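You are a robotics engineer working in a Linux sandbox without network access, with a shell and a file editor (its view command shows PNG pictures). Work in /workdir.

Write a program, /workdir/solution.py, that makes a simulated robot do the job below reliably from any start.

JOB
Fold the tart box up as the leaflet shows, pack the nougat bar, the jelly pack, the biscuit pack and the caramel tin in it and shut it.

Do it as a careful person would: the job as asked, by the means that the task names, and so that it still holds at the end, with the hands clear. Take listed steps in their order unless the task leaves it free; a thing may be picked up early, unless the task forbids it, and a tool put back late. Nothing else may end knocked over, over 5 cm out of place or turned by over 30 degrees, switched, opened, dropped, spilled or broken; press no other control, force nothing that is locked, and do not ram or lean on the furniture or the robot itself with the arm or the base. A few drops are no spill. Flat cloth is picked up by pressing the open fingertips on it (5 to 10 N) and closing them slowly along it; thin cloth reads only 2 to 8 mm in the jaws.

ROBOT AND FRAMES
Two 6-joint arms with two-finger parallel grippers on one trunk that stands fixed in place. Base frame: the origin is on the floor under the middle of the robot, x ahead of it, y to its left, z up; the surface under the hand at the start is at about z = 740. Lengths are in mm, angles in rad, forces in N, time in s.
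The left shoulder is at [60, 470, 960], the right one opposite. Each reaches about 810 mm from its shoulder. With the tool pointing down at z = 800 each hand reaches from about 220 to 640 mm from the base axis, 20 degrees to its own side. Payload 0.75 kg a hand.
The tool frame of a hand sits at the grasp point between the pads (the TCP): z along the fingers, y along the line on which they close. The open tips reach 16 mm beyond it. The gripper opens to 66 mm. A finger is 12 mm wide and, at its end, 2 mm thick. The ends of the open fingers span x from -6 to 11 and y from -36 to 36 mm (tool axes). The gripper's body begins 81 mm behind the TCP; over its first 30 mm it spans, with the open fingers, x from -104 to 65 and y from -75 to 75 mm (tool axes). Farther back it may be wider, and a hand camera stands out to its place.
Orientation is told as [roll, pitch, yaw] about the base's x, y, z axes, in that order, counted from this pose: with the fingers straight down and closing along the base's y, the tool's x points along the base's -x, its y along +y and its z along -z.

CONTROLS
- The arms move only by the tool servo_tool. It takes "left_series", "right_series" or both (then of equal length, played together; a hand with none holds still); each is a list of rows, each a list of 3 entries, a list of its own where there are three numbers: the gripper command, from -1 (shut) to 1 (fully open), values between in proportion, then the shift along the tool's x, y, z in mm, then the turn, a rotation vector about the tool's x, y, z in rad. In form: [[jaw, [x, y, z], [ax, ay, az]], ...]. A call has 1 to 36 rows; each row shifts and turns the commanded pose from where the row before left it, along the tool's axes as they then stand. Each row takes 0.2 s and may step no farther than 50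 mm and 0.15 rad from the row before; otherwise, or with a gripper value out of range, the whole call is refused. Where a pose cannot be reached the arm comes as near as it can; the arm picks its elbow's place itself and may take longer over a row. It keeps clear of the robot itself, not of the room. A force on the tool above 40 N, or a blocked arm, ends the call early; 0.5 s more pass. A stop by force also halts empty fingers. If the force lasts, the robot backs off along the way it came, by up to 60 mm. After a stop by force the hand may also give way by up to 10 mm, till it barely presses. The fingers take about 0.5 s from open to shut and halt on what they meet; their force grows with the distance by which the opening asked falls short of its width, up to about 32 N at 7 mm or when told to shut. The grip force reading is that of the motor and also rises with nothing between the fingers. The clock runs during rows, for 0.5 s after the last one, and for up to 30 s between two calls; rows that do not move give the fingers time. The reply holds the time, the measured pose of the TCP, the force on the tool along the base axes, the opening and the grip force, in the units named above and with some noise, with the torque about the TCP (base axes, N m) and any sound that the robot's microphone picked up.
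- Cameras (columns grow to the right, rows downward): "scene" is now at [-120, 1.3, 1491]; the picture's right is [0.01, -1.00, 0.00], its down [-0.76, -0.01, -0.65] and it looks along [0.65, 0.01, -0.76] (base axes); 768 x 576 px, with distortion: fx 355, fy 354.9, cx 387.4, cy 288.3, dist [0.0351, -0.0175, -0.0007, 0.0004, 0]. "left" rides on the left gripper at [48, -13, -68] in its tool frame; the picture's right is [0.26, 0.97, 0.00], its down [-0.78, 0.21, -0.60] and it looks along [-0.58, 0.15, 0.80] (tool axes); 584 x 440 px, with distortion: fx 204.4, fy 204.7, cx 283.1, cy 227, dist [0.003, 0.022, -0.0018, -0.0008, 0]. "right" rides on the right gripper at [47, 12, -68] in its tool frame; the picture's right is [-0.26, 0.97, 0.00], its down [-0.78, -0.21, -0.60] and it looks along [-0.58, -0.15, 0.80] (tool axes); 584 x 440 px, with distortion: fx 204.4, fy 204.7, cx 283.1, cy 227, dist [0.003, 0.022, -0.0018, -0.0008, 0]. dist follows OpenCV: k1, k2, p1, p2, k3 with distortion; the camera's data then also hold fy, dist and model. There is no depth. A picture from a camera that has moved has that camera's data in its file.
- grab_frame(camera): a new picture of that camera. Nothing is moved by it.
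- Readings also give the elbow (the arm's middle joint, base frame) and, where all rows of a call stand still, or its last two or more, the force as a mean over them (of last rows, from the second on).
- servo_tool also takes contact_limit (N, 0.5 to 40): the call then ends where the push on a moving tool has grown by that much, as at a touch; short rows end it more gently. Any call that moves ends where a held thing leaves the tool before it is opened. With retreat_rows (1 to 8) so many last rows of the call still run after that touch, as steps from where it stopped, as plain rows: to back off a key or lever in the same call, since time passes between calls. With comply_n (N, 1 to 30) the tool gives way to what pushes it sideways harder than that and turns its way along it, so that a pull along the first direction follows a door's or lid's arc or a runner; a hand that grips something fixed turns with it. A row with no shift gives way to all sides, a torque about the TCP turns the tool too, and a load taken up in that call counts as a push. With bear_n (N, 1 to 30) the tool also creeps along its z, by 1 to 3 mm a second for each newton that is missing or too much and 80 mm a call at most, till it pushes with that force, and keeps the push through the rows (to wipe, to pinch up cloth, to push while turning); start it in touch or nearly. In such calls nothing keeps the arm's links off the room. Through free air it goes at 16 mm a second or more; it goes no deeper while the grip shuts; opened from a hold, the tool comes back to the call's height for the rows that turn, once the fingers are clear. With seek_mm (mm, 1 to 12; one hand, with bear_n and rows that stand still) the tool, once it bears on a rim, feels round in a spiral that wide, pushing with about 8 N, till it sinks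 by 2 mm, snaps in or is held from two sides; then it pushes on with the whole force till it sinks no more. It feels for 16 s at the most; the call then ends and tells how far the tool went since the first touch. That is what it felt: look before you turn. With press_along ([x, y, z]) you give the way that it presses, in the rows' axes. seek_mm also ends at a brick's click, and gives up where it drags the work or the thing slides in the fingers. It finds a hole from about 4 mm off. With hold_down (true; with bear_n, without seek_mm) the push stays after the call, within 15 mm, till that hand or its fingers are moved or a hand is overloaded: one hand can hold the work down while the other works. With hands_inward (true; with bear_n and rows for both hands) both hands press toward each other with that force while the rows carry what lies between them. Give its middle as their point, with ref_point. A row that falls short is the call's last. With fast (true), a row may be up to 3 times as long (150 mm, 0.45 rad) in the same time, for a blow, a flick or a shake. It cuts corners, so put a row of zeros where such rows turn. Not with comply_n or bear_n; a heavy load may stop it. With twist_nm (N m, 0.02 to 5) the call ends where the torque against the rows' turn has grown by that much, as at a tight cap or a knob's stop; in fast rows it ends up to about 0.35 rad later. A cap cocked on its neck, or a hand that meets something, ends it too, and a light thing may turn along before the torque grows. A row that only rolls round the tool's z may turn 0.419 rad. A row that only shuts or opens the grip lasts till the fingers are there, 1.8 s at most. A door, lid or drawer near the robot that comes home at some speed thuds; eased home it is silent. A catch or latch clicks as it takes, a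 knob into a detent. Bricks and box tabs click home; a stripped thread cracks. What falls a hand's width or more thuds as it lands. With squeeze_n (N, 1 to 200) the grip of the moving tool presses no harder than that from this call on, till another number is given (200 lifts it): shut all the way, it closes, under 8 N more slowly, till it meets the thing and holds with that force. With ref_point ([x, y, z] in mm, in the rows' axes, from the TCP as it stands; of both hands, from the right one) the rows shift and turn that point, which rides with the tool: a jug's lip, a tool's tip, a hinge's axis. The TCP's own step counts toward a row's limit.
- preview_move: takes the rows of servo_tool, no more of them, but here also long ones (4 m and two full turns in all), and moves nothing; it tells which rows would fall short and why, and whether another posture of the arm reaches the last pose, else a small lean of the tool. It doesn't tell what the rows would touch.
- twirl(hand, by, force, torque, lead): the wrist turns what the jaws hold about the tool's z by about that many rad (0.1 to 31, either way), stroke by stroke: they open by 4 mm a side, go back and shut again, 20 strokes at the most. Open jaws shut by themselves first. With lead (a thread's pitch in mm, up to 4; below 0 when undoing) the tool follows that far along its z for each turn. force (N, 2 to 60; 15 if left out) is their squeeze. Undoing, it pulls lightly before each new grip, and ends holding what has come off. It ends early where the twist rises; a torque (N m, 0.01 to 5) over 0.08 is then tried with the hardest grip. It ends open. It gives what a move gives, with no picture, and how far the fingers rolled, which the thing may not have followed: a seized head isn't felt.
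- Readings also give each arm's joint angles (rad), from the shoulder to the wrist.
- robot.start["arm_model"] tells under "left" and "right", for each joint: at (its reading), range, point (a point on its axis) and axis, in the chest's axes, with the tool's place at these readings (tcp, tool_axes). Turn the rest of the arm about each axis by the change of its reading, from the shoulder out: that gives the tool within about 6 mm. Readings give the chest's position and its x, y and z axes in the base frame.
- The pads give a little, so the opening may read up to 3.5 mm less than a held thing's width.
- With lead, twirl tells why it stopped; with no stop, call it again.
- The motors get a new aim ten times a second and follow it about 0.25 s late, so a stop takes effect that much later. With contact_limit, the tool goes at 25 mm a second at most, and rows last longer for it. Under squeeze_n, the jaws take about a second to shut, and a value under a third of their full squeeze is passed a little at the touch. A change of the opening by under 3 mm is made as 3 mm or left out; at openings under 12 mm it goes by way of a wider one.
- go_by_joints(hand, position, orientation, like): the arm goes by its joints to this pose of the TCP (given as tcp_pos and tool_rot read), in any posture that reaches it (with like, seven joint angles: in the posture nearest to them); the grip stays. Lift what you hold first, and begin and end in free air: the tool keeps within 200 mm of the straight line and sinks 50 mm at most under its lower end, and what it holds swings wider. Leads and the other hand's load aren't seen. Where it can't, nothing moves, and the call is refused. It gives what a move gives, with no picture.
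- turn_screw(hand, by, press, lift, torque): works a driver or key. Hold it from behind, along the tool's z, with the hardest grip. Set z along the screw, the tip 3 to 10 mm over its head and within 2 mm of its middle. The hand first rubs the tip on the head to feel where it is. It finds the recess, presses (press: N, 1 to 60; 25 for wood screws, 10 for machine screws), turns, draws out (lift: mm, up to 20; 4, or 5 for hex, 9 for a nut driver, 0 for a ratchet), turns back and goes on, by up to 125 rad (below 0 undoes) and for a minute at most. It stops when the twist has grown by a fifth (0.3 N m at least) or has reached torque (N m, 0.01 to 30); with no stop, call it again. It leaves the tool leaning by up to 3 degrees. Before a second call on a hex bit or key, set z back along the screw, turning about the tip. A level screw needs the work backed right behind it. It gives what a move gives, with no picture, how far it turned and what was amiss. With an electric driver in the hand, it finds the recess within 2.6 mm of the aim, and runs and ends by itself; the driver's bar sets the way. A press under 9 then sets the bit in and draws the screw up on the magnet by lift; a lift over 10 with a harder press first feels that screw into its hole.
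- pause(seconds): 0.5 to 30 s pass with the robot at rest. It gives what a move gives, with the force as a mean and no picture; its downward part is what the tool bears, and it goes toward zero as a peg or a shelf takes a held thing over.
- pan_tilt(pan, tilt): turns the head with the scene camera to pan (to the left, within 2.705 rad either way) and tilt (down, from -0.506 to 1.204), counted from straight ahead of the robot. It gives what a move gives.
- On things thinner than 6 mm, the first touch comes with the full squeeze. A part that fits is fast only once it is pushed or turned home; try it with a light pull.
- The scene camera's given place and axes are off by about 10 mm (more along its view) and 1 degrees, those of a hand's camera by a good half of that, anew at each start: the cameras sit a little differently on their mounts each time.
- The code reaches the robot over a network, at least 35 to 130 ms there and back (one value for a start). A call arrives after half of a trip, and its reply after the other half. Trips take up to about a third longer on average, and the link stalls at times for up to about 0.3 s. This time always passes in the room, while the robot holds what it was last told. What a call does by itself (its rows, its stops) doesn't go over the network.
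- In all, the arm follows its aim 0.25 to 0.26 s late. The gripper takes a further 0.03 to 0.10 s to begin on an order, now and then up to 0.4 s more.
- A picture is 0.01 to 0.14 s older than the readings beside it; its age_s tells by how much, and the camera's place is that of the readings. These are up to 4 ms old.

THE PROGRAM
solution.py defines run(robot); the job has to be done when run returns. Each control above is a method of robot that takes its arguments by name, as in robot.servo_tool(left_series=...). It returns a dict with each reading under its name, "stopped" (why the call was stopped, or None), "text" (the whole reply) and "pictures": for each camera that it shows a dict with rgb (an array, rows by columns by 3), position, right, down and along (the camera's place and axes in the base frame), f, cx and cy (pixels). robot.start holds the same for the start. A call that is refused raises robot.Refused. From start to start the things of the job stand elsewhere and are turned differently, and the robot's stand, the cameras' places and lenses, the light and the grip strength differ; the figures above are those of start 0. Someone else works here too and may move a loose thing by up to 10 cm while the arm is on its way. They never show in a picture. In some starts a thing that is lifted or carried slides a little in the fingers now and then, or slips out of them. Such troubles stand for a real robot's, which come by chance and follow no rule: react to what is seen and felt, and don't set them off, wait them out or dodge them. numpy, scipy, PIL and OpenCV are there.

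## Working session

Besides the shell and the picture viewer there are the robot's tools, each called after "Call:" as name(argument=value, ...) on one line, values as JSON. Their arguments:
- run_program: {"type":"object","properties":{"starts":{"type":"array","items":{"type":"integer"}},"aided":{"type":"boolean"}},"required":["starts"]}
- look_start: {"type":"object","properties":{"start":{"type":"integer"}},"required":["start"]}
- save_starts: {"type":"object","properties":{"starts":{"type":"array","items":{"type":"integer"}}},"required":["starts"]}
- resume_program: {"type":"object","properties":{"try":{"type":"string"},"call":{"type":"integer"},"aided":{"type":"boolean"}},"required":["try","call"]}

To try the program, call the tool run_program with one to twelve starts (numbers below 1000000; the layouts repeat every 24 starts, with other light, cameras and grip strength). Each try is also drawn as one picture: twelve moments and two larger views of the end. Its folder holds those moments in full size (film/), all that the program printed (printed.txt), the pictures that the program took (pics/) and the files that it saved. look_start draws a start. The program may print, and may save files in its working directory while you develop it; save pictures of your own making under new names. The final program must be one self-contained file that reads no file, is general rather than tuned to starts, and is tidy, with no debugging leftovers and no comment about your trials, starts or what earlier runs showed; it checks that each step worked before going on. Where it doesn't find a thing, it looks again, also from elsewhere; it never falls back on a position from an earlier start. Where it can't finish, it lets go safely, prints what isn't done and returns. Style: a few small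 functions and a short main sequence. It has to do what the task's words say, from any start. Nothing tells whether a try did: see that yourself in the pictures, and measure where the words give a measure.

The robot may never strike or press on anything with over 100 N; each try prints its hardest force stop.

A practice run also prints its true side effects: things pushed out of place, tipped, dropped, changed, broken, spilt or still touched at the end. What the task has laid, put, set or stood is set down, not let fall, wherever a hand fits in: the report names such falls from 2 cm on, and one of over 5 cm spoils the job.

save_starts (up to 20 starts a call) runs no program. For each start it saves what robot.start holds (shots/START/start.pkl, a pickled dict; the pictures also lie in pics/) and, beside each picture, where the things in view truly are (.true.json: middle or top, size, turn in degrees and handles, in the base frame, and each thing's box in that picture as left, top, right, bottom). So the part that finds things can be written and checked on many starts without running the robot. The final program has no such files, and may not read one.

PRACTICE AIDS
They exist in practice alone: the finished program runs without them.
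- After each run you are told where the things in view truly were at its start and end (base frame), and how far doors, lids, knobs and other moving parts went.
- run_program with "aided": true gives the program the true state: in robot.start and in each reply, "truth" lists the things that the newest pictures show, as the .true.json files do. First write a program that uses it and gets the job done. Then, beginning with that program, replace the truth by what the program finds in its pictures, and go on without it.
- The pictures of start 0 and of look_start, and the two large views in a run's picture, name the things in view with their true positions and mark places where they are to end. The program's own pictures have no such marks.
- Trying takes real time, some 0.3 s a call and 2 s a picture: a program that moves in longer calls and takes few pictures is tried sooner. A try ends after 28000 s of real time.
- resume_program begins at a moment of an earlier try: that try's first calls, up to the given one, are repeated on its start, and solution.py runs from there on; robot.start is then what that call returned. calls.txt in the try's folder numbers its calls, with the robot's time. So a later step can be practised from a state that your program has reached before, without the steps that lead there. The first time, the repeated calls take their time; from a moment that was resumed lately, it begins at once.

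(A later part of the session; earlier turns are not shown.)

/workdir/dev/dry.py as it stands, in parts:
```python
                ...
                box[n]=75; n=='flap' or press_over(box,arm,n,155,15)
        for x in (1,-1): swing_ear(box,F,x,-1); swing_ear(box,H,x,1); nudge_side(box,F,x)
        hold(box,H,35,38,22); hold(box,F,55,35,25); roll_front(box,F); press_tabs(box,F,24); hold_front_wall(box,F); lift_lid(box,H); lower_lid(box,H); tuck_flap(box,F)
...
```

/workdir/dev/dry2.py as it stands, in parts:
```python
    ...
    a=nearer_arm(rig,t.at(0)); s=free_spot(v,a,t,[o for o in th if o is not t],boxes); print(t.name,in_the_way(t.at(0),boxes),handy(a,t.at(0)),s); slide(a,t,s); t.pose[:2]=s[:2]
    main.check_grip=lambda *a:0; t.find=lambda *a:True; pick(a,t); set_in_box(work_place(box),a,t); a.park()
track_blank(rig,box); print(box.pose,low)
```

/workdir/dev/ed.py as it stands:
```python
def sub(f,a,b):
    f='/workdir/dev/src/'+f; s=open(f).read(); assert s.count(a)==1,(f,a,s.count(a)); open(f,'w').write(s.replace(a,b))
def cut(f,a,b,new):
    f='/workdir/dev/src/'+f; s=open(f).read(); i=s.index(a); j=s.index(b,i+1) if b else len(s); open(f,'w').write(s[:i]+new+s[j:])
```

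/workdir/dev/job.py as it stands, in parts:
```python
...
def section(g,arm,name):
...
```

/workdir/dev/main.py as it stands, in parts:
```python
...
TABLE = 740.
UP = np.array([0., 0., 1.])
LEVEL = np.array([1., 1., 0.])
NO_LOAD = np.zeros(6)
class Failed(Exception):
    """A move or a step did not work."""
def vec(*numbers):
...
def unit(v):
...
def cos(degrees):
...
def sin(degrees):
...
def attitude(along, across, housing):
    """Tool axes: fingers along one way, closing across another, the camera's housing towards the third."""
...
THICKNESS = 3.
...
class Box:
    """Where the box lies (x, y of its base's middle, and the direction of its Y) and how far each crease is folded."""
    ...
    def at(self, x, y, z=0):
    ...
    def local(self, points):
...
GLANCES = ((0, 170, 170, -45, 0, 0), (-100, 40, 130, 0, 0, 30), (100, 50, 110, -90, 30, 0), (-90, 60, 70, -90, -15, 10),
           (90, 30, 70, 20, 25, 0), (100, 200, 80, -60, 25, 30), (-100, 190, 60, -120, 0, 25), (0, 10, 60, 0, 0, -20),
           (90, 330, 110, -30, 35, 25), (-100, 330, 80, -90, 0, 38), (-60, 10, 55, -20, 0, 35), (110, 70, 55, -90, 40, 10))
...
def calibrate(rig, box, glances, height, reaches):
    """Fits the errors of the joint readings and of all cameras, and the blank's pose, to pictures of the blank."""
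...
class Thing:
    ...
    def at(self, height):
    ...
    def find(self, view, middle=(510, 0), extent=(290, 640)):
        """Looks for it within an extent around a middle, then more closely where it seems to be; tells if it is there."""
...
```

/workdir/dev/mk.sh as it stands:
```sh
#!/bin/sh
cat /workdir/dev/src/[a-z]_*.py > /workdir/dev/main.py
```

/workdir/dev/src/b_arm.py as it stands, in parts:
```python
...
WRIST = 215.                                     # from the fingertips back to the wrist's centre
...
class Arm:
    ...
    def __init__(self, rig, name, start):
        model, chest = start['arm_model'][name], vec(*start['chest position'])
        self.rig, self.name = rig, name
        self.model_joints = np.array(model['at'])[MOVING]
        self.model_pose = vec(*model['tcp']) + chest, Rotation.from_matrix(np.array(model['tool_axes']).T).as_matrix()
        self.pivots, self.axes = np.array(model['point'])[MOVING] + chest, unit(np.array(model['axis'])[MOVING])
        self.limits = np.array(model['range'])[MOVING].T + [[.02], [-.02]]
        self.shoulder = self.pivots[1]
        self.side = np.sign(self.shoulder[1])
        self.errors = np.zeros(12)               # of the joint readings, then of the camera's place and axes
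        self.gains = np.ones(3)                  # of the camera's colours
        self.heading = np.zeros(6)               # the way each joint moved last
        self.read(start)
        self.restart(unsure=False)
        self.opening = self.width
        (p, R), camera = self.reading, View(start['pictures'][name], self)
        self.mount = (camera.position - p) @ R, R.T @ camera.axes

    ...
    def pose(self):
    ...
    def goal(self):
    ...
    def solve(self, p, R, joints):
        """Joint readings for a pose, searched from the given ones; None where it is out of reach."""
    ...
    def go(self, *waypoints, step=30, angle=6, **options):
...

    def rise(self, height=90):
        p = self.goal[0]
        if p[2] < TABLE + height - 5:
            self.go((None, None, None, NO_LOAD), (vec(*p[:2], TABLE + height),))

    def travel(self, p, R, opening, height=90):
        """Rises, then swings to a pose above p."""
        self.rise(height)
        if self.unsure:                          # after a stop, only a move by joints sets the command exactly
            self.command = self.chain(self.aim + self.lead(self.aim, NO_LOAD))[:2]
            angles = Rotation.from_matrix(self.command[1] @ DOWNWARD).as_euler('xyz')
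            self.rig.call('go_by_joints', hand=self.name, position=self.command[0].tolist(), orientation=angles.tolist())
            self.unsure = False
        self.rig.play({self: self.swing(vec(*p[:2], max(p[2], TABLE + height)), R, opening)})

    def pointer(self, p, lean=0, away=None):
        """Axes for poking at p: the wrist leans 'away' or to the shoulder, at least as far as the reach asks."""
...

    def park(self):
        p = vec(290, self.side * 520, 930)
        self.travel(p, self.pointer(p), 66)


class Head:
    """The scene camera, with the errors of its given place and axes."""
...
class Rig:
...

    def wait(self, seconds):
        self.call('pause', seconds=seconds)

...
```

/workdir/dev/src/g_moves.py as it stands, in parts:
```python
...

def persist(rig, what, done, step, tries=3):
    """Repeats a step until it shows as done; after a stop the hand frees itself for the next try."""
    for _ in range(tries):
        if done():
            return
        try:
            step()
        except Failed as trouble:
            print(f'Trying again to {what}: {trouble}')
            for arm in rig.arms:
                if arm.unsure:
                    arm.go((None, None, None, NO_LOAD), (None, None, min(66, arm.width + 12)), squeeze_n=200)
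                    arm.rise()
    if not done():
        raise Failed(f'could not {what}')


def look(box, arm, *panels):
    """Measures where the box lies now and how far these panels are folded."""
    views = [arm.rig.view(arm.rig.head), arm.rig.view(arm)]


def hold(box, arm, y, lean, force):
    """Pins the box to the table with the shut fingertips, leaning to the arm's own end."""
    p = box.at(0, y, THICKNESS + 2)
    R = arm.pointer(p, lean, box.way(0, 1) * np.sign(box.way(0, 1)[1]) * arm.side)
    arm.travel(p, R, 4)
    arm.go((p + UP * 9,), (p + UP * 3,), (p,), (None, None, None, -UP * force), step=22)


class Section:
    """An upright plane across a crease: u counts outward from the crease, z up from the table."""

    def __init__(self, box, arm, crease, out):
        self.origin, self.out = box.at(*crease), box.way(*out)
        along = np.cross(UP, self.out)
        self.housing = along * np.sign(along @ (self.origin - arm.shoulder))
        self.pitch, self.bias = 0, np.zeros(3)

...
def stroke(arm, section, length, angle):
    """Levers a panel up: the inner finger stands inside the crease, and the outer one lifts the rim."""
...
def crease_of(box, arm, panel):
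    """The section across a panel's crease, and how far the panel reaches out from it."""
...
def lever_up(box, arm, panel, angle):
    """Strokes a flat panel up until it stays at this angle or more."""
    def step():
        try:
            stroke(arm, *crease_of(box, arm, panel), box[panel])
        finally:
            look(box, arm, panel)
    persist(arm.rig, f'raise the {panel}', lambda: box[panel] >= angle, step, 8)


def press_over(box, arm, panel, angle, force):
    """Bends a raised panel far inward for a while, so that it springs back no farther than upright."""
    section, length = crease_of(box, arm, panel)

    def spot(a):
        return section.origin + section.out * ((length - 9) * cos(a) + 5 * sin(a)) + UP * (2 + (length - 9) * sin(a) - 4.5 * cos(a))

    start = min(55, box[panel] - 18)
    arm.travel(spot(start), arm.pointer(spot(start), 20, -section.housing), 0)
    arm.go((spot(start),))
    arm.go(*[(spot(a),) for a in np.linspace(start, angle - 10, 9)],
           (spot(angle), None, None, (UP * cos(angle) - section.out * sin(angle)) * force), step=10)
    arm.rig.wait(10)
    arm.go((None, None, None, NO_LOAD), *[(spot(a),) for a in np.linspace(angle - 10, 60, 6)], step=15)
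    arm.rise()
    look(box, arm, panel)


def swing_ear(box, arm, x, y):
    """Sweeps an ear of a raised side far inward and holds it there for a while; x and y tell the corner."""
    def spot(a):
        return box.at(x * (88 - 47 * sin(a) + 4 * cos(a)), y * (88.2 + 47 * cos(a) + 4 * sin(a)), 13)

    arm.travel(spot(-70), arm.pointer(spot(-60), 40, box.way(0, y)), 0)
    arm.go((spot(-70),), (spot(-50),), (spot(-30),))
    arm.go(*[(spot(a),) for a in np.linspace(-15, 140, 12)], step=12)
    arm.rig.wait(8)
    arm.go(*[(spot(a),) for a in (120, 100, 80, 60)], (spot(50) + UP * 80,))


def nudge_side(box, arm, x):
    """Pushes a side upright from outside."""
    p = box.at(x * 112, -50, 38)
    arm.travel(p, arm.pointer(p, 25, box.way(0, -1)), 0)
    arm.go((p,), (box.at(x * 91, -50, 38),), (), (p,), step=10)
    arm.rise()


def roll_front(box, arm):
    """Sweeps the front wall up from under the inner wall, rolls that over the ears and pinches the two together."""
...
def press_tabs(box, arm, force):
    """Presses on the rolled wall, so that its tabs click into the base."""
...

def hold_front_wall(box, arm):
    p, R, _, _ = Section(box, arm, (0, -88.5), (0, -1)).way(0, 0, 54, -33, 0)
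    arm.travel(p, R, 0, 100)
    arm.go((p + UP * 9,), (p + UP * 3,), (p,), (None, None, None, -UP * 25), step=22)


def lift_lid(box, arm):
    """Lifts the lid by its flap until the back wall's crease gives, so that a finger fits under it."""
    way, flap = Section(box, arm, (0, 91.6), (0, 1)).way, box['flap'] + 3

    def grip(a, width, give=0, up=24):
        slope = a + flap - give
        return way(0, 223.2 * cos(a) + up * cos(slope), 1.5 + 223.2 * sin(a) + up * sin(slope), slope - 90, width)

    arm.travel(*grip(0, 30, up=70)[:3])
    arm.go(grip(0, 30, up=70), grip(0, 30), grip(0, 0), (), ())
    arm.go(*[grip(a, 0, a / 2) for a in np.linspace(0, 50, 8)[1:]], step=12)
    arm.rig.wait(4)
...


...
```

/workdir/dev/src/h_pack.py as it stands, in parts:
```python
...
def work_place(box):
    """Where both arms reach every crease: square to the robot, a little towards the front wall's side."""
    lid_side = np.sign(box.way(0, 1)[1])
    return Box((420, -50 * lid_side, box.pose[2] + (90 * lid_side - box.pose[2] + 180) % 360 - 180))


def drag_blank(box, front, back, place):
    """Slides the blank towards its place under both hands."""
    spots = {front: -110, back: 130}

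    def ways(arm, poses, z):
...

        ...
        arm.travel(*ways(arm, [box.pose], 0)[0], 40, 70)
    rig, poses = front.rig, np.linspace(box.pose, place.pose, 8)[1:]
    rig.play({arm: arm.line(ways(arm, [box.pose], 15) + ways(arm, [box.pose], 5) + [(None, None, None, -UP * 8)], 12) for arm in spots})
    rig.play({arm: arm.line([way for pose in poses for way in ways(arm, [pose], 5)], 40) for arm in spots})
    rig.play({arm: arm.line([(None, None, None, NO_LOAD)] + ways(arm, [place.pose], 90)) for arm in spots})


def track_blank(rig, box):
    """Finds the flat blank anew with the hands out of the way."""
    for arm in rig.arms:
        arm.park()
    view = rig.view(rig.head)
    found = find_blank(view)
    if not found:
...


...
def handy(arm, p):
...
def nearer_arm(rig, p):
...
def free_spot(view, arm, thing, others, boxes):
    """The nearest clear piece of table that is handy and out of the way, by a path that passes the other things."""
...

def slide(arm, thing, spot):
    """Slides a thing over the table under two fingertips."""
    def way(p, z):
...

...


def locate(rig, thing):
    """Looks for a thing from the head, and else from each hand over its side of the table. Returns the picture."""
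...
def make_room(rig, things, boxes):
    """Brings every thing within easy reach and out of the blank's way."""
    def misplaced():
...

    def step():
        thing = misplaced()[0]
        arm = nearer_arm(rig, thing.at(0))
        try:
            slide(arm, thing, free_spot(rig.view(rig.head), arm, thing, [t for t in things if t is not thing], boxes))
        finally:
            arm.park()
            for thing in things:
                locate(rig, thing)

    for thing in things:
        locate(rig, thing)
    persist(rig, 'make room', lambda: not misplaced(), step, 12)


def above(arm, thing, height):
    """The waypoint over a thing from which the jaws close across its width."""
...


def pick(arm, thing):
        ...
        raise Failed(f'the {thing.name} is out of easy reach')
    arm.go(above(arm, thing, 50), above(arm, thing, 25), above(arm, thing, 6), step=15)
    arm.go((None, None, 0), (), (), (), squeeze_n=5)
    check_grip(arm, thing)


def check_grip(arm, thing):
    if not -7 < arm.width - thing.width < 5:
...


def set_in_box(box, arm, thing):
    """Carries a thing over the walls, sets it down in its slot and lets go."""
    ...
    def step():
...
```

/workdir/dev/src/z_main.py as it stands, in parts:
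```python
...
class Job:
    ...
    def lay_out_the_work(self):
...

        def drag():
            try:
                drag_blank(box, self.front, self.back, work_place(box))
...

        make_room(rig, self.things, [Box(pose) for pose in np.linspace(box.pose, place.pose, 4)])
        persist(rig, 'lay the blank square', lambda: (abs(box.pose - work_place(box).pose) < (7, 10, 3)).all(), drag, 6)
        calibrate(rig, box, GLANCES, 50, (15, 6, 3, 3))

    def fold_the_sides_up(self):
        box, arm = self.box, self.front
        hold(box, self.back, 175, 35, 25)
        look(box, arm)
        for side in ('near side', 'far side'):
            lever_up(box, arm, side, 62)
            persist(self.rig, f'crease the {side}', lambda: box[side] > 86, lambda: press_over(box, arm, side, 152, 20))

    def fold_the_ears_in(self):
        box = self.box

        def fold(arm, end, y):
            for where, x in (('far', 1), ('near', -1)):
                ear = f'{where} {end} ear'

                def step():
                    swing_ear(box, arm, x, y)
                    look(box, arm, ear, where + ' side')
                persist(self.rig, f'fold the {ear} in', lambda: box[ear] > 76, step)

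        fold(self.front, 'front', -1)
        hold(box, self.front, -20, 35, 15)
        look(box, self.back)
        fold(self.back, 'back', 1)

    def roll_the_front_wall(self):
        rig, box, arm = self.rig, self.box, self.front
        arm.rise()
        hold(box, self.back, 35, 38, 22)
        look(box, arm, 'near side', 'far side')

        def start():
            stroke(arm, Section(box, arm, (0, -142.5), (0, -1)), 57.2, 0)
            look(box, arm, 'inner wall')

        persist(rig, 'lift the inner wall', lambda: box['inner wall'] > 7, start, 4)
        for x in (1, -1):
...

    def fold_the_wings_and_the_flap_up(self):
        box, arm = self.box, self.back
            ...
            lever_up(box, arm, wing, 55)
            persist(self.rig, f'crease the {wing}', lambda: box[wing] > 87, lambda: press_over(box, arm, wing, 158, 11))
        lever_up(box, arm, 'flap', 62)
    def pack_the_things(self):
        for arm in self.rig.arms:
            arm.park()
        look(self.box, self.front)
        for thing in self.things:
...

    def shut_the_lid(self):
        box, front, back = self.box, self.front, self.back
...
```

```bash
cd /workdir/dev; python3 - <<'E'
from ed import *
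cut('g_moves.py','def persist(','def look(','''def persist(rig, what, done, step, review, tries=3):
    """Repeats a step until the review after it shows it done. After a mishap the working hand backs out first."""
    for _ in range(tries):
        if done():
            return
        try:
            step()
        except Failed as trouble:
            print(f'Trying again to {what}: {trouble}')
            for arm in rig.arms:
                if not arm.pinning:
                    arm.back_out()
        review()
    if not done():
        raise Failed(f'could not {what}')


''')
cut('g_moves.py','def hold(','class Section','''def pin(arm, p, R, opening, force):
    """Presses the fingertips down at p and leaves them there; less hard where the force stops the arm."""
    for part in (1, .8, .6):
        arm.travel(p, R, opening, 100)
        try:
            arm.go((p + UP * 9,), (p + UP * 3,), (p,), (None, None, None, -UP * force * part), step=22)
            arm.pinning = True
            return
        except Failed:
            continue
    raise Failed('could not hold the box down')


def hold(box, arm, y, lean, force):
    """Pins the box to the table, leaning to the arm's own end."""
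    p = box.at(0, y, THICKNESS + 2)
    pin(arm, p, arm.pointer(p, lean, box.way(0, 1) * np.sign(box.way(0, 1)[1]) * arm.side), 4, force)


''')
cut('g_moves.py','def hold_front_wall(','def lift_lid','''def hold_front_wall(box, arm):
    pin(arm, *Section(box, arm, (0, -88.5), (0, -1)).way(0, 0, 54, -33, 0)[:3], 25)


''')
cut('g_moves.py','    def step():\n        try:\n            stroke','def press_over','''    persist(arm.rig, f'raise the {panel}', lambda: box[panel] >= angle,
            lambda: stroke(arm, *crease_of(box, arm, panel), box[panel]), lambda: look(box, arm, panel), 8)


def set_crease(box, arm, panel, least, angle, force):
    """Presses a raised panel over until it stands upright by itself."""
    persist(arm.rig, f'crease the {panel}', lambda: box[panel] > least,
            lambda: press_over(box, arm, panel, angle, force), lambda: look(box, arm, panel))


''')
sub('g_moves.py','arm.pointer(spot(start), 20, -section.housing)','arm.pointer(spot(start), 27, -section.housing)')
sub('g_moves.py','''step=15)
    arm.rise()
    look(box, arm, panel)
''','''step=15)
    arm.rise()
''')
sub('b_arm.py','''    def rise(self, height=90):
        p = self.goal[0]
        if p[2] < TABLE + height - 5:
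            self.go((None, None, None, NO_LOAD), (vec(*p[:2], TABLE + height),))
''','''    def rise(self, height=90):
        p, self.pinning = self.goal[0], False
        if p[2] < TABLE + height - 5:
            self.go((None, None, None, NO_LOAD), (vec(*p[:2], TABLE + height),))

    def back_out(self):
        """Lets go, and withdraws along the fingers or else upward."""
        p, R = self.goal
        if p[2] < TABLE + 85:
            self.go((None, None, min(66, self.width + 12), NO_LOAD), (), squeeze_n=200)
            if self.solve(p - R[:, 2] * 45, R, self.aim) is not None:
                self.go((p - R[:, 2] * 45,), step=15)
            self.rise()
''')
sub('b_arm.py','        self.opening = self.width\n','        self.opening, self.pinning = self.width, False\n')
sub('h_pack.py','Box((420, -50 * lid_side,','Box((412, -85 * lid_side,')
sub('h_pack.py','np.linspace(box.pose, place.pose, 8)[1:]','box.pose + np.outer(np.linspace(0, 1.27, 8)[1:], place.pose - box.pose)')
sub('h_pack.py','"""Slides the blank towards its place under both hands."""','"""Slides the blank to its place under both hands, which go a little farther as it lags behind them."""')
sub('h_pack.py','ways(arm, [place.pose], 90)','ways(arm, poses[-1:], 90)')
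cut('h_pack.py','''        try:
            slide(arm''','def above','''        slide(arm, thing, free_spot(rig.view(rig.head), arm, thing, [t for t in things if t is not thing], boxes))

    def review():
        rig.park()
        for thing in things:
            locate(rig, thing)

    review()
    persist(rig, 'make room', lambda: not misplaced(), step, review, 12)


''')
sub('h_pack.py','''    for arm in rig.arms:
        arm.park()
    view = rig.view(rig.head)
    found''','''    rig.park()
    view = rig.view(rig.head)
    found''')
sub('b_arm.py','''        p = vec(290, self.side * 520, 930)
        self.travel(p, self.pointer(p), 66)
''','''        p = vec(290, self.side * 520, 930)
        if np.linalg.norm(self.goal[0] - p) > 15:
            self.travel(p, self.pointer(p), 66)
''')
sub('b_arm.py','''    def wait(self''','''    def park(self):
        """Takes both hands out of the head's sight of the table."""
        for arm in sorted(self.arms, key=lambda arm: arm.pinning):
            arm.park()

    def wait(self''')
cut('h_pack.py','def above(','def check_grip','''def above(arm, thing, height, lean):
    """The waypoint over a thing from which the jaws close across its width."""
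    p, radial = thing.at(height), unit((thing.at(0) - arm.shoulder) * LEVEL)
    along = radial if thing.length == thing.width else vec(cos(thing.pose[2]), sin(thing.pose[2]), 0)
    return p, arm.pointer(p, lean, -along * np.sign(along @ radial))


def pick(arm, thing, lean):
    """Takes a thing gently by its sides, after a close look that shows it still where it was."""
    for _ in range(4):
        expected = thing.at(0)
        arm.travel(*above(arm, thing, 95, lean), 66)
        if not thing.find(arm.rig.view(arm), expected[:2], (110, 110)):
            raise Failed(f'the {thing.name} is gone')
        if np.linalg.norm(thing.at(0) - expected) < 20:
            break
    if not handy(arm, thing.at(0) + vec(*np.clip(400 - thing.pose[:1], -25, 25), 0, 0)):
        raise Failed(f'the {thing.name} is out of easy reach')
    arm.go(*[above(arm, thing, height, lean) for height in (50, 25, 6)], step=15)
    arm.go((None, None, 0), (), (), (), squeeze_n=5)
    check_grip(arm, thing)


''')
cut('h_pack.py','def set_in_box(',None,'''def carry_in(box, arm, thing):
    """Picks a thing up, carries it over the walls, sets it down in its slot and lets go."""
    p = box.at(thing.slot[0], 2 + thing.slot[1] * np.sign(box.way(0, 1)[1]), THICKNESS + 5)
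    away = box.way(0, 1) * np.sign(box.way(0, 1)[1]) * arm.side
    lean = next(a for a in range(40) if a == 39 or np.linalg.norm((p - arm.shoulder) * LEVEL + away * WRIST * sin(a)) < 575)
    pick(arm, thing, lean)
    arm.travel(p, attitude(-away * sin(lean) - UP * cos(lean), np.cross(UP, away), -away), 0, 82)
    check_grip(arm, thing)
    arm.go((p + UP * 20,), (p,), step=12)
    check_grip(arm, thing)
    arm.go((None, None, arm.width + 9), (), (), (p + UP * 90,), step=15, squeeze_n=200)
    arm.go((None, None, 66))
    if not thing.find(arm.rig.view(arm), p[:2], (15, 15)):
        raise Failed(f'the {thing.name} is not in its slot')


def pack(rig, box, thing):
    def packed():
        x, y, _ = np.transpose(box.local(np.array([Box(thing.pose).at(*corner) for corner in thing.corners])))
        return abs(x).max() < 71 and abs(y - 2).max() < 73

    def review():
        rig.park()
        if not packed():
            locate(rig, thing)

    persist(rig, f'pack the {thing.name}', packed, lambda: carry_in(box, nearer_arm(rig, thing.at(0)), thing), review, 5)


''')
cut('z_main.py','''        for arm in rig.arms:
            arm.park()
        for pan''','for pan','''        rig.park()
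        ''')
cut('z_main.py','''
        def drag():''','    def fold_the_wings','''        make_room(rig, self.things, [Box(pose) for pose in np.linspace(box.pose, place.pose, 4)])
        persist(rig, 'lay the blank square', lambda: (abs(box.pose - work_place(box).pose) < (6, 10, 3)).all(),
                lambda: drag_blank(box, self.front, self.back, work_place(box)), lambda: track_blank(rig, box), 6)
        calibrate(rig, box, GLANCES, 50, (15, 6, 3, 3))

    def fold_the_sides_up(self):
        box, arm = self.box, self.front
        hold(box, self.back, 175, 35, 25)
        look(box, arm)
        for side in ('near side', 'far side'):
            lever_up(box, arm, side, 55)
        arm.park()
        hold(box, self.back, 30, 40, 25)
        look(box, arm, 'near side', 'far side')
        for side in ('near side', 'far side'):
            set_crease(box, arm, side, 86, 152, 20)

    def fold_the_ears_in(self):
        box = self.box

        def fold(arm, end, y):
            for where, x in (('far', 1), ('near', -1)):
                ear = f'{where} {end} ear'
                persist(self.rig, f'fold the {ear} in', lambda: box[ear] > 76, lambda: swing_ear(box, arm, x, y),
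                        lambda: look(box, arm, ear, where + ' side'))

        fold(self.front, 'front', -1)
        self.back.park()
        hold(box, self.front, -20, 38, 20)
        look(box, self.back)
        fold(self.back, 'back', 1)

    def roll_the_front_wall(self):
        rig, box, arm = self.rig, self.box, self.front
        arm.park()
        hold(box, self.back, 35, 38, 22)
        look(box, arm, 'near side', 'far side')
        persist(rig, 'lift the inner wall', lambda: box['inner wall'] > 7,
                lambda: stroke(arm, Section(box, arm, (0, -142.5), (0, -1)), 57.2, 0), lambda: look(box, arm, 'inner wall'), 4)
        for x in (1, -1):
            nudge_side(box, arm, x)
        look(box, arm, 'near side', 'far side')
        roll_front(box, arm)
        look(box, arm, 'front wall', 'wall top', 'inner wall')
        press_tabs(box, arm, 24)
        look(box, arm, 'front wall', 'wall top', 'inner wall')

''')
sub('z_main.py',"persist(self.rig, f'crease the {wing}', lambda: box[wing] > 87, lambda: press_over(box, arm, wing, 158, 11))","set_crease(box, arm, wing, 87, 158, 11)")
cut('z_main.py','''        for arm in self.rig.arms:
            arm.park()
        look(self.box''','    def shut','''        self.rig.park()
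        look(self.box, self.front)
        for thing in self.things:
            locate(self.rig, thing)
            pack(self.rig, self.box, thing)

''')
sub('z_main.py','''        for arm in self.rig.arms:
            arm.park()
        self.rig.wait(10)''','''        self.rig.park()
        self.rig.wait(10)''')
E
sh mk.sh; sed -i 's/for pose in (.*/for pose in ((412,85,-90),(412,-85,90),(420,75,-86),(420,95,-94),(404,95,-86),(404,75,-94)):/' dry.py; sed -i 's/pick(a,t); set_in_box(work_place(box),a,t)/carry_in(work_place(box),a,t)/' dry2.py; python3 dry.py; python3 dry2.py | tail -1 | sed 's/np.float64//g' | cut -c1-600
```

```text
(412, 85, -90)
(412, -85, 90)
(420, 75, -86)
(420, 95, -94) stroke:0.47/594/0.27 lower_lid:0.59/593/0.23
(404, 95, -86) lower_lid:0.71/592/0.20
(404, 75, -94) stroke:0.47/593/0.25
[447.79  68.61  93.26] {'<module>': [(1.104034360125421), (580.4111534367759), (0.07771314508086524), (0.9301681949798021)], 'drag_blank': [(0.5723216638290209), (555.9903453330392), (0.18946797109986324), (1.4501251147032765)], 'slide': [(0.5797509064100811), (544.5406013738836), (0.11900389183822313), (1.3098674208028909)], 'pick': [(0.08309766463922487), (439.66752060043746), (0.5651734668186843), (2.5166319356702997)], 'carry_in': [(0.08845507820305659), (580.4111534367759), (1.1011860374907265), (2.5166319356702997)]}
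```

```bash
cd /workdir/dev; python3 - <<'E'
from ed import *
cut('h_pack.py','def above(','def pick','''def above(arm, thing, height, lean):
    """The waypoint over a thing from which the jaws close across its width; near the shoulder it cannot lean."""
    p, radial = thing.at(height), (thing.at(0) - arm.shoulder) * LEVEL
    along = unit(radial) if thing.length == thing.width else vec(cos(thing.pose[2]), sin(thing.pose[2]), 0)
    return p, arm.pointer(p, np.clip((np.linalg.norm(radial) - 320) / 7, 0, lean), -along * np.sign(along @ radial))


''')
E
sh mk.sh; python3 dry2.py | tail -1 | sed 's/np.float64//g' | cut -c300-700
```

```text
313), (1.3098674208028909)], 'pick': [(0.5413686797806266), (439.66752060043746), (0.12752435945368368), (1.465440079734383)], 'carry_in': [(0.5413686797806266), (580.4111534367759), (0.08668713469539902), (1.465440079734383)]}
```

Call:
run_program(starts=[0,5], aided=true)

```text
start 0: the program ran to its end; ended at 422 s after 254 calls; force stops 0; side effects: tart box is still touched; picture: runs/084_start0/film.png
truly, at the start (base frame, mm): tart box middle [458.0, 90.0, 741.0], turned 4.0 degrees; nougat bar middle [407.0, 524.0, 749.0], turned -177.0 degrees; tart box inside top [458.0, 92.0, 743.0], turned 4.0 degrees; jelly pack middle [594.0, 523.0, 749.0], turned -63.0 degrees; biscuit pack middle [632.0, -351.0, 749.0], turned 68.0 degrees; caramel tin middle [473.0, -312.0, 749.0], turned 2.0 degrees; tart box left back ear middle [339.0, 199.0, 741.0], turned to 0.0 degrees (shut 90.0, open 0.0); tart box left lid wing middle [341.0, 315.0, 741.0], turned to 0.0 degrees (shut 90.0, open 0.0); tart box back wall middle [450.0, 207.0, 741.0], turned to -0.0 degrees (shut 90.0, open 0.0); tart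 box lid middle [443.0, 319.0, 741.0], turned to 0.0 degrees (shut 90.0, open 0.0); tart box left front ear middle [354.0, -35.0, 741.0], turned to -0.0 degrees (shut 90.0, open 0.0); tart box inner wall middle [470.0, -84.0, 741.0], turned to 0.0 degrees (shut 90.0, open 0.0); tart box wall top middle [468.0, -56.0, 741.0], turned to -0.0 degrees (shut 90.0, open 0.0); tart box front wall middle [466.0, -27.0, 741.0], turned to -0.0 degrees (shut 90.0, open 0.0); tart box left side middle [346.0, 82.0, 741.0], turned to 0.0 degrees (shut 90.0, open 0.0); tart box lid flap middle [435.0, 426.0, 741.0], turned to 0.0 degrees (shut 90.0, open 0.0)
truly, at the end (base frame, mm): tart box middle [400.0, -78.0, 741.0], turned -8.0 degrees; nougat bar middle [407.0, 524.0, 749.0], turned -177.0 degrees; tart box inside top [401.0, -76.0, 743.0], turned -8.0 degrees; jelly pack middle [491.0, 521.0, 749.0], turned -63.0 degrees; biscuit pack middle [493.0, -448.0, 749.0], turned 59.0 degrees; caramel tin middle [403.0, -375.0, 749.0], turned -4.0 degrees; tart box left front ear middle [284.0, -174.0, 768.0], turned to -36.7 degrees (shut 90.0, open 0.0); tart box back wall middle [417.0, 39.0, 741.0], turned to 0.0 degrees (shut 90.0, open 0.0); tart box right side middle [490.0, -90.0, 767.0], turned to 81.8 degrees (shut 90.0, open 0.0); tart box left side middle [317.0, -66.0, 767.0], turned to 94.0 degrees (shut 90.0, open 0.0); tart box right back ear middle [521.0, 18.0, 764.0], turned to -35.4 degrees (shut 90.0, open 0.0); tart box left back ear middle [314.0, 46.0, 768.0], turned to -39.9 degrees (shut 90.0, open 0.0); tart box right front ear middle [448.0, -175.0, 771.0], turned to 87.3 degrees (shut 90.0, open 0.0); tart box front wall middle [384.0, -194.0, 741.0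], turned to -0.0 degrees (shut 90.0, open 0.0); tart box wall top middle [380.0, -222.0, 742.0], turned to 0.0 degrees (shut 90.0, open 0.0); tart box inner wall middle [376.0, -250.0, 742.0], turned to 0.1 degrees (shut 90.0, open 0.0)
truly, parts that move: tart box left back ear turns from 90 (shut) to 0 (open) degrees: 0 at the start, -71.8 to 0.1 on the way, -39.9 at the end; tart box left lid wing turns from 90 (shut) to 0 (open) degrees: 0 at the start, 0 to 0.2 on the way, 0.2 at the end; tart box back wall turns from 90 (shut) to 0 (open) degrees: -0 at the start, -0 to -0 on the way, 0 at the end; tart box lid turns from 90 (shut) to 0 (open) degrees: 0 at the start, 0 to 0.1 on the way, -0 at the end; tart box left front ear turns from 90 (shut) to 0 (open) degrees: -0 at the start, -70.6 to -0 on the way, -36.7 at the end; tart box inner wall turns from 90 (shut) to 0 (open) degrees: 0 at the start, 0 to 0.1 on the way, 0.1 at the end; tart box wall top turns from 90 (shut) to 0 (open) degrees: -0 at the start, -0.1 to 0.1 on the way, 0 at the end; tart box front wall turns from 90 (shut) to 0 (open) degrees: -0 at the start, -0 to 0.1 on the way, -0 at the end
FAILED 3 Failed('could not fold the near front ear in')

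start 5: the program ran to its end; ended at 425 s after 249 calls; force stops 0; side effects: tart box is still touched; picture: runs/084_start5/film.png
truly, at the start (base frame, mm): tart box middle [444.0, 1.0, 741.0], turned -166.0 degrees; nougat bar middle [320.0, 274.0, 749.0], turned -121.0 degrees; tart box inside top [444.0, 0.0, 743.0], turned -166.0 degrees; jelly pack middle [499.0, 262.0, 749.0], turned 6.0 degrees; biscuit pack middle [505.0, -462.0, 749.0], turned -2.0 degrees; caramel tin middle [343.0, -436.0, 749.0], turned 125.0 degrees; tart box right front ear middle [306.0, 88.0, 741.0], turned to -0.0 degrees (shut 90.0, open 0.0); tart box front wall middle [415.0, 115.0, 741.0], turned to -0.0 degrees (shut 90.0, open 0.0); tart box wall top middle [408.0, 143.0, 741.0], turned to -0.0 degrees (shut 90.0, open 0.0); tart box right side middle [335.0, -26.0, 741.0], turned to 0.0 degrees (shut 90.0, open 0.0); tart box inner wall middle [401.0, 171.0, 741.0], turned to 0.0 degrees (shut 90.0, open 0.0); tart box left front ear middle [524.0, 142.0, 741.0], turned to -0.0 degrees (shut 90.0, open 0.0); tart box right lid wing middle [401.0, -249.0, 741.0], turned to 0.0 degrees (shut 90.0, open 0.0); tart box right back ear middle [363.0, -139.0, 741.0], turned to 0.0 degrees (shut 90.0, open 0.0); tart box left side middle [552.0, 28.0, 741.0], turned to 0.0 degrees (shut 90.0, open 0.0); tart box back wall middle [472.0, -113.0, 741.0], turned to -0.0 degrees (shut 90.0, open 0.0)
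truly, at the end (base frame, mm): tart box middle [399.0, 84.0, 741.0], turned -172.0 degrees; tart box inside top [399.0, 82.0, 743.0], turned -172.0 degrees; jelly pack middle [484.0, 385.0, 749.0], turned 20.0 degrees; biscuit pack middle [505.0, -462.0, 749.0], turned -2.0 degrees; caramel tin middle [343.0, -436.0, 749.0], turned 125.0 degrees; tart box back wall middle [414.0, -33.0, 741.0], turned to 0.0 degrees (shut 90.0, open 0.0); tart box right front ear middle [282.0, 180.0, 768.0], turned to -39.2 degrees (shut 90.0, open 0.0); tart box left side middle [488.0, 96.0, 767.0], turned to 81.4 degrees (shut 90.0, open 0.0); tart box right side middle [315.0, 72.0, 767.0], turned to 94.4 degrees (shut 90.0, open 0.0); tart box left back ear middle [518.0, -13.0, 764.0], turned to -33.0 degrees (shut 90.0, open 0.0); tart box right back ear middle [311.0, -39.0, 768.0], turned to -40.7 degrees (shut 90.0, open 0.0); tart box left front ear middle [447.0, 182.0, 771.0], turned to 83.6 degrees (shut 90.0, open 0.0); tart box front wall middle [383.0, 200.0, 741.0], turned to -0.0 degrees (shut 90.0, open 0.0); tart box wall top middle [379.0, 228.0, 742.0], turned to 0.1 degrees (shut 90.0, open 0.0); tart box inner wall middle [375.0, 257.0, 742.0], turned to -0.0 degrees (shut 90.0, open 0.0); tart box lid middle [429.0, -144.0, 741.0], turned to -0.0 degrees (shut 90.0, open 0.0)
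truly, parts that move: tart box right front ear turns from 90 (shut) to 0 (open) degrees: -0 at the start, -70.1 to -0 on the way, -39.2 at the end; tart box front wall turns from 90 (shut) to 0 (open) degrees: -0 at the start, -0 to 0.2 on the way, -0 at the end; tart box wall top turns from 90 (shut) to 0 (open) degrees: -0 at the start, -0 to 0.2 on the way, 0.1 at the end; tart box right side turns from 90 (shut) to 0 (open) degrees: 0 at the start, 0 to 159.1 on the way, 94.4 at the end; tart box inner wall turns from 90 (shut) to 0 (open) degrees: 0 at the start, 0 to 0 on the way, -0 at the end; tart box left front ear turns from 90 (shut) to 0 (open) degrees: -0 at the start, -61.8 to 141.8 on the way, 83.6 at the end; tart box right lid wing turns from 90 (shut) to 0 (open) degrees: 0 at the start, 0 to 0.1 on the way, 0.1 at the end; tart box right back ear turns from 90 (shut) to 0 (open) degrees: 0 at the start, -72.8 to 0 on the way, -40.7 at the end
FAILED 3 Failed('could not fold the near front ear in')
```

```bash
cd /workdir; for s in 0 5; do grep -A100 "== lay" runs/084_start$s/log.txt | grep -v slide | cut -c1-200; echo; done
```

```text
[29 51s] == lay_out_the_work
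[71 114s] blank [422.9 -97.2  91.5]
[79 137s] blank [412.7 -86.4  90. ]
[116 209s] fit 1710 0.27 [8, 8] off [ 0.8 -0.8  0.1] [-1.7 -0.1  0.2  4.2 -0.  -0.   4.6  4.1 -5.3] [ 0.3  0.3 -0.3 -1.2  0.  -2.9 -3.9  1.9  0.1]
[116 209s] SAVED after1
[116 209s] == fold_the_sides_up
[121 218s] box 415,-87,742 0 t0 
[129 235s] stroke 0 p0 w60/g9 w59/g14 w58/g12 w56/g7
[132 235s] box 415,-87,742 0 t0 ns=19
[138 248s] stroke 19 p0 w51/g7 w46/g7
[141 248s] box 416,-86,742 0 t0 ns=28
[148 263s] stroke 28 p0 w40/g0 w22/g0 w2/g32
[151 263s] box 416,-86,742 0 t0 ns=70
[159 281s] stroke 0 p0 w57/g9 w56/g16 w50/g8 w38/g0
[162 281s] box 414,-87,742 0 t0 ns~70 fs=6
[170 297s] stroke 6 p0 w58/g9 w52/g10 w48/g16 w47/g10
[173 297s] box 413,-87,742 -1 t0 ns~70 fs=17
[179 310s] stroke 17 p0 w45/g6 w44/g7
[182 310s] box 412,-87,742 -1 t0 ns~70 fs=32
[188 321s]   !! ['stopped in row 3 (right hand): the held thing left the tool; the commanded pose is now the measured one']
[190 328s] stroke 32 p0 w38/g5 w35/g4 w2/g32
[193 328s] box 408,-86,742 -2 t0 ns~70 fs=70
[202 342s] box 408,-86,741 -2 t0 ns=69 fs=70
[211 364s] box 411,-86,741 0 t0 ns=94 nfe=-39 nbe=-40 fs=70
[220 386s] box 402,-87,741 -3 t0 ns=94 nfe=-39 nbe=-40 fs=93 ffe=-36 fbe=-36
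[220 386s] SAVED after2
[220 386s] == fold_the_ears_in
[228 402s] box 400,-77,741 -8 t0 ns=94 nfe=-39 nbe=-40 fs=82 ffe=87 fbe=-35
[230 406s]   !! ["right hand out of reach, approached as far as the arm can: row 3 (row 3: the arm would meet the robot's body; short by 24.0 mm and 0.017 rad)"]
[230 406s] PRINT Trying again to fold the near front ear in: a pose was out of reach
[236 409s] box 400,-77,741 -8 t0 ns=94 nfe=-37 nbe=-40 fs=82 ffe=87 fbe=-35
[239 412s]   !! ["right hand out of reach, approached as far as the arm can: row 3 (row 3: the arm would meet the robot's body; short by 24.0 mm and 0.017 rad)"]
[239 412s] PRINT Trying again to fold the near front ear in: a pose was out of reach
[245 415s] box 400,-77,741 -8 t0 ns=94 nfe=-37 nbe=-40 fs=82 ffe=87 fbe=-35
[248 418s]   !! ["right hand out of reach, approached as far as the arm can: row 3 (row 3: the arm would meet the robot's body; short by 23.0 mm and 0.017 rad)"]
[248 418s] PRINT Trying again to fold the near front ear in: a pose was out of reach
[254 422s] box 400,-78,741 -8 t0 ns=94 nfe=-37 nbe=-40 fs=82 ffe=87 fbe=-35
[254 422s] FAILED Failed('could not fold the near front ear in') ['fold_the_ears_in:1156', 'fold:1153', 'persist:691']

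[33 65s] == lay_out_the_work
[65 115s] blank [413.1  83.2 273.1]
[73 138s] blank [416.4  83.9 272. ]
[112 216s] fit 2466 0.27 [9, 8] off [ 2.9 -7.1 -0.9] [-0.   0.1 -0.2  2.4 -1.7  0.8  3.5 -1.  -1.9] [-0.6  0.1  0.2 -1.   1.4 -0.8 -0.6  2.   6.1]
[112 216s] SAVED after1
[112 216s] == fold_the_sides_up
[117 224s] box 415,90,742 -177 t0 
[125 242s] stroke 0 p0 w58/g10 w58/g15 w56/g11 w55/g8
[128 242s] box 415,90,742 -178 t0 ns=17
[134 254s] stroke 17 p0 w53/g8 w48/g5
[137 254s] box 415,90,742 -178 t0 ns=34
[144 270s] stroke 34 p0 w39/g4 w17/g1 w2/g20
[147 270s] box 415,90,742 -178 t0 ns=70
[154 285s] stroke 0 p0 w60/g8 w59/g14 w47/g0
[157 285s] box 414,90,742 -177 t0 ns~70 fs=6
[165 301s] stroke 6 p0 w56/g9 w54/g14 w49/g11 w47/g12
[168 301s] box 413,90,742 -177 t0 ns~70 fs=17
[174 314s] stroke 17 p0 w47/g6 w44/g6
[177 314s] box 413,89,742 -177 t0 ns~70 fs=30
[183 324s]   !! ['stopped in row 2 (left hand): the held thing left the tool; the commanded pose is now the measured one']
[185 331s] stroke 30 p0 w46/g1 w39/g5 w2/g20
[188 331s] box 405,86,741 -176 t0 ns~70 fs=69
[197 345s] box 405,86,742 -176 t0 ns=69 fs=69
[206 368s] box 410,86,741 -178 t0 ns=95 nfe=-39 nbe=-41 fs=69
[215 389s] box 398,86,741 -174 t0 ns=94 nfe=-39 nbe=-41 fs=92 ffe=-33 fbe=-33
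[215 389s] SAVED after2
[215 389s] == fold_the_ears_in
[223 406s] box 399,83,741 -172 t0 ns=94 nfe=-39 nbe=-41 fs=81 ffe=84 fbe=-33
[225 409s]   !! ["left hand out of reach, approached as far as the arm can: row 2 (row 2: the arm would meet the robot's body; short by 5.0 mm and 0.0 rad)"]
[225 409s] PRINT Trying again to fold the near front ear in: a pose was out of reach
[231 412s] box 399,84,741 -172 t0 ns=94 nfe=-39 nbe=-41 fs=81 ffe=84 fbe=-33
[234 416s]   !! ["left hand out of reach, approached as far as the arm can: row 2 (row 2: the arm would meet the robot's body; short by 5.0 mm and 0.0 rad)"]
[234 416s] PRINT Trying again to fold the near front ear in: a pose was out of reach
[240 419s] box 399,84,741 -172 t0 ns=94 nfe=-39 nbe=-41 fs=81 ffe=84 fbe=-33
[243 422s]   !! ["left hand out of reach, approached as far as the arm can: row 3 (row 3: the arm would meet the robot's body; short by 23.0 mm and 0.035 rad)"]
[243 422s] PRINT Trying again to fold the near front ear in: a pose was out of reach
[249 425s] box 399,84,741 -172 t0 ns=94 nfe=-39 nbe=-41 fs=81 ffe=84 fbe=-33
[249 425s] FAILED Failed('could not fold the near front ear in') ['fold_the_ears_in:1156', 'fold:1153', 'persist:691']
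```

```bash
cd /workdir/dev; python3 - <<'E'
from ed import *
cut('g_moves.py','def press_over(','def nudge_side','''def press_over(box, arm, panel, angle, force):
    """Bends a raised panel far inward for a while, so that it springs back no farther than upright."""
    section, length = crease_of(box, arm, panel)

    def spot(a):
        u, z = (length - 9) * cos(a) + 5 * sin(a), 2 + (length - 9) * sin(a) - 4.5 * cos(a)
        return section.origin + section.out * u + UP * z + section.housing * 15

    start = min(55, box[panel] - 18)
    arm.travel(spot(start), arm.pointer(spot(start), 36, -section.housing), 0)
    arm.go((spot(start),))
    arm.go(*[(spot(a),) for a in np.linspace(start, angle - 10, 9)],
           (spot(angle), None, None, (UP * cos(angle) - section.out * sin(angle)) * force), step=10)
    arm.rig.wait(10)
    arm.go((None, None, None, NO_LOAD), *[(spot(a),) for a in np.linspace(angle - 10, 60, 6)], step=15)
    arm.rise()


def swing_ear(box, arm, x, y, start):
    """Sweeps an ear of a raised side far inward and holds it there for a while; x and y tell the corner."""
    def way(a, z=13):
        p = box.at(x * (88 - 47 * sin(a) + 4 * cos(a)), y * (88.2 + 47 * cos(a) + 4 * sin(a)), z)
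        return p, arm.pointer(p, np.interp(a, (-20, 50), (15, 40)), box.way(0, y))

    arm.travel(*way(start), 0)
    arm.go(way(start, 50), way(start))
    arm.go(*[way(a) for a in np.linspace(start, 140, 15)[1:]], step=12)
    arm.rig.wait(8)
    arm.go(*[way(a) for a in (120, 100, 80, 60)], way(50, 93))


''')
sub('z_main.py','swing_ear(box, arm, x, y),','swing_ear(box, arm, x, y, min(box[ear], 0) - 32),')
sub('z_main.py','hold(box, self.back, 30, 40, 25)','hold(box, self.back, 26, 40, 25)')
sub('z_main.py','86, 152, 20)','86, 150, 18)')
sub('h_pack.py','Box((412, -85','Box((418, -85')
E
sh mk.sh; sed -i 's/swing_ear(box,F,x,-1); swing_ear(box,H,x,1)/swing_ear(box,F,x,-1,-70); swing_ear(box,H,x,1,-70)/' dry.py; python3 dry.py
```

```text
(412, 85, -90)
(412, -85, 90)
(420, 75, -86)
(420, 95, -94) stroke:0.45/594/0.27 lower_lid:0.59/593/0.23
(404, 95, -86) lower_lid:0.71/592/0.20
(404, 75, -94) stroke:0.44/593/0.25
```

Call:
run_program(starts=[0,5], aided=true)

```text
start 0: the program ran to its end; ended at 535 s after 294 calls; force stops 1, the hardest at 41 N; side effects: tart box is still touched; tart box inner is still touched; picture: runs/085_start0/film.png
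truly, at the start (base frame, mm): tart box middle [458.0, 90.0, 741.0], turned 4.0 degrees; nougat bar middle [407.0, 524.0, 749.0], turned -177.0 degrees; tart box inside top [458.0, 92.0, 743.0], turned 4.0 degrees; jelly pack middle [594.0, 523.0, 749.0], turned -63.0 degrees; biscuit pack middle [632.0, -351.0, 749.0], turned 68.0 degrees; caramel tin middle [473.0, -312.0, 749.0], turned 2.0 degrees; tart box left back ear middle [339.0, 199.0, 741.0], turned to 0.0 degrees (shut 90.0, open 0.0); tart box left lid wing middle [341.0, 315.0, 741.0], turned to 0.0 degrees (shut 90.0, open 0.0); tart box back wall middle [450.0, 207.0, 741.0], turned to -0.0 degrees (shut 90.0, open 0.0); tart box lid middle [443.0, 319.0, 741.0], turned to 0.0 degrees (shut 90.0, open 0.0); tart box left front ear middle [354.0, -35.0, 741.0], turned to -0.0 degrees (shut 90.0, open 0.0); tart box inner wall middle [470.0, -84.0, 741.0], turned to 0.0 degrees (shut 90.0, open 0.0); tart box wall top middle [468.0, -56.0, 741.0], turned to -0.0 degrees (shut 90.0, open 0.0); tart box front wall middle [466.0, -27.0, 741.0], turned to -0.0 degrees (shut 90.0, open 0.0); tart box left side middle [346.0, 82.0, 741.0], turned to 0.0 degrees (shut 90.0, open 0.0); tart box lid flap middle [435.0, 426.0, 741.0], turned to 0.0 degrees (shut 90.0, open 0.0)
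truly, at the end (base frame, mm): tart box middle [429.0, -72.0, 742.0], turned 6.0 degrees; nougat bar middle [407.0, 524.0, 749.0], turned -177.0 degrees; tart box inside top [428.0, -70.0, 743.0], turned 6.0 degrees; jelly pack middle [490.0, 521.0, 749.0], turned -62.0 degrees; biscuit pack middle [491.0, -446.0, 749.0], turned 60.0 degrees; caramel tin middle [402.0, -375.0, 749.0], turned -4.0 degrees; tart box inner wall middle [439.0, -162.0, 824.0], turned to 2.5 degrees (shut 90.0, open 0.0); tart box wall top middle [439.0, -163.0, 796.0], turned to -2.0 degrees (shut 90.0, open 0.0); tart box front wall middle [439.0, -163.0, 767.0], turned to 90.2 degrees (shut 90.0, open 0.0); tart box left back ear middle [361.0, 14.0, 766.0], turned to 80.9 degrees (shut 90.0, open 0.0); tart box right back ear middle [477.0, 25.0, 768.0], turned to 84.5 degrees (shut 90.0, open 0.0); tart box back wall middle [415.0, 45.0, 741.0], turned to -0.0 degrees (shut 90.0, open 0.0); tart box left side middle [343.0, -81.0, 767.0], turned to 91.9 degrees (shut 90.0, open 0.0); tart box right side middle [515.0, -62.0, 767.0], turned to 88.2 degrees (shut 90.0, open 0.0); tart box right front ear middle [496.0, -152.0, 768.0], turned to 92.4 degrees (shut 90.0, open 0.0); tart box left front ear middle [382.0, -163.0, 766.0], turned to 95.2 degrees (shut 90.0, open 0.0)
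truly, parts that move: tart box left back ear turns from 90 (shut) to 0 (open) degrees: 0 at the start, -56.5 to 137.7 on the way, 80.9 at the end; tart box left lid wing turns from 90 (shut) to 0 (open) degrees: 0 at the start, 0 to 0.1 on the way, 0.1 at the end; tart box back wall turns from 90 (shut) to 0 (open) degrees: -0 at the start, -0 to 0.1 on the way, -0 at the end; tart box lid turns from 90 (shut) to 0 (open) degrees: 0 at the start, -0.1 to 0 on the way, -0 at the end; tart box left front ear turns from 90 (shut) to 0 (open) degrees: -0 at the start, -56.5 to 160.4 on the way, 95.2 at the end; tart box inner wall turns from 90 (shut) to 0 (open) degrees: 0 at the start, 0 to 28.7 on the way, 2.5 at the end; tart box wall top turns from 90 (shut) to 0 (open) degrees: -0 at the start, -2 to 14.1 on the way, -2 at the end; tart box front wall turns from 90 (shut) to 0 (open) degrees: -0 at the start, -0.1 to 90.7 on the way, 90.2 at the end
FAILED 4 Failed('stopped in row 3 (right hand): the force on the tool passed its limit at 41 N (the readings are from after the stop); the commanded pose is now the measured one')

start 5: the program ran to its end; ended at 415 s after 231 calls; force stops 1, the hardest at 45 N; side effects: none; picture: runs/085_start5/film.png
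truly, at the start (base frame, mm): tart box middle [444.0, 1.0, 741.0], turned -166.0 degrees; nougat bar middle [320.0, 274.0, 749.0], turned -121.0 degrees; tart box inside top [444.0, 0.0, 743.0], turned -166.0 degrees; jelly pack middle [499.0, 262.0, 749.0], turned 6.0 degrees; biscuit pack middle [505.0, -462.0, 749.0], turned -2.0 degrees; caramel tin middle [343.0, -436.0, 749.0], turned 125.0 degrees; tart box right front ear middle [306.0, 88.0, 741.0], turned to -0.0 degrees (shut 90.0, open 0.0); tart box front wall middle [415.0, 115.0, 741.0], turned to -0.0 degrees (shut 90.0, open 0.0); tart box wall top middle [408.0, 143.0, 741.0], turned to -0.0 degrees (shut 90.0, open 0.0); tart box right side middle [335.0, -26.0, 741.0], turned to 0.0 degrees (shut 90.0, open 0.0); tart box inner wall middle [401.0, 171.0, 741.0], turned to 0.0 degrees (shut 90.0, open 0.0); tart box left front ear middle [524.0, 142.0, 741.0], turned to -0.0 degrees (shut 90.0, open 0.0); tart box right lid wing middle [401.0, -249.0, 741.0], turned to 0.0 degrees (shut 90.0, open 0.0); tart box right back ear middle [363.0, -139.0, 741.0], turned to 0.0 degrees (shut 90.0, open 0.0); tart box left side middle [552.0, 28.0, 741.0], turned to 0.0 degrees (shut 90.0, open 0.0); tart box back wall middle [472.0, -113.0, 741.0], turned to -0.0 degrees (shut 90.0, open 0.0)
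truly, at the end (base frame, mm): tart box middle [345.0, 63.0, 742.0], turned -153.0 degrees; nougat bar middle [367.0, 384.0, 749.0], turned -101.0 degrees; tart box inside top [345.0, 61.0, 743.0], turned -153.0 degrees; jelly pack middle [482.0, 384.0, 749.0], turned 20.0 degrees; caramel tin middle [343.0, -436.0, 749.0], turned 125.0 degrees; tart box left side middle [420.0, 101.0, 767.0], turned to 95.7 degrees (shut 90.0, open 0.0); tart box left front ear middle [364.0, 204.0, 767.0], turned to 4.6 degrees (shut 90.0, open 0.0); tart box back wall middle [397.0, -42.0, 742.0], turned to -0.0 degrees (shut 90.0, open 0.0); tart box right side middle [268.0, 24.0, 767.0], turned to 91.8 degrees (shut 90.0, open 0.0); tart box front wall middle [292.0, 167.0, 742.0], turned to 0.0 degrees (shut 90.0, open 0.0); tart box wall top middle [279.0, 193.0, 742.0], turned to 1.2 degrees (shut 90.0, open 0.0); tart box inner wall middle [266.0, 219.0, 743.0], turned to 0.9 degrees (shut 90.0, open 0.0); tart box right back ear middle [305.0, -83.0, 767.0], turned to -32.2 degrees (shut 90.0, open 0.0); tart box right front ear middle [203.0, 118.0, 768.0], turned to -32.2 degrees (shut 90.0, open 0.0); tart box lid middle [448.0, -142.0, 741.0], turned to 0.0 degrees (shut 90.0, open 0.0); tart box left lid wing middle [541.0, -99.0, 742.0], turned to 0.1 degrees (shut 90.0, open 0.0)
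truly, parts that move: tart box right front ear turns from 90 (shut) to 0 (open) degrees: -0 at the start, -60.5 to -0 on the way, -32.2 at the end; tart box front wall turns from 90 (shut) to 0 (open) degrees: -0 at the start, -6 to -0 on the way, 0 at the end; tart box wall top turns from 90 (shut) to 0 (open) degrees: -0 at the start, -0 to 4.7 on the way, 1.2 at the end; tart box right side turns from 90 (shut) to 0 (open) degrees: 0 at the start, 0 to 155.3 on the way, 91.8 at the end; tart box inner wall turns from 90 (shut) to 0 (open) degrees: 0 at the start, 0 to 0.9 on the way, 0.9 at the end; tart box left front ear turns from 90 (shut) to 0 (open) degrees: -0 at the start, -42.5 to 20 on the way, 4.6 at the end; tart box right lid wing turns from 90 (shut) to 0 (open) degrees: 0 at the start, 0 to 0.1 on the way, 0.1 at the end; tart box right back ear turns from 90 (shut) to 0 (open) degrees: 0 at the start, -60.5 to 0.1 on the way, -32.2 at the end
FAILED 3 Failed('could not fold the far front ear in')
```

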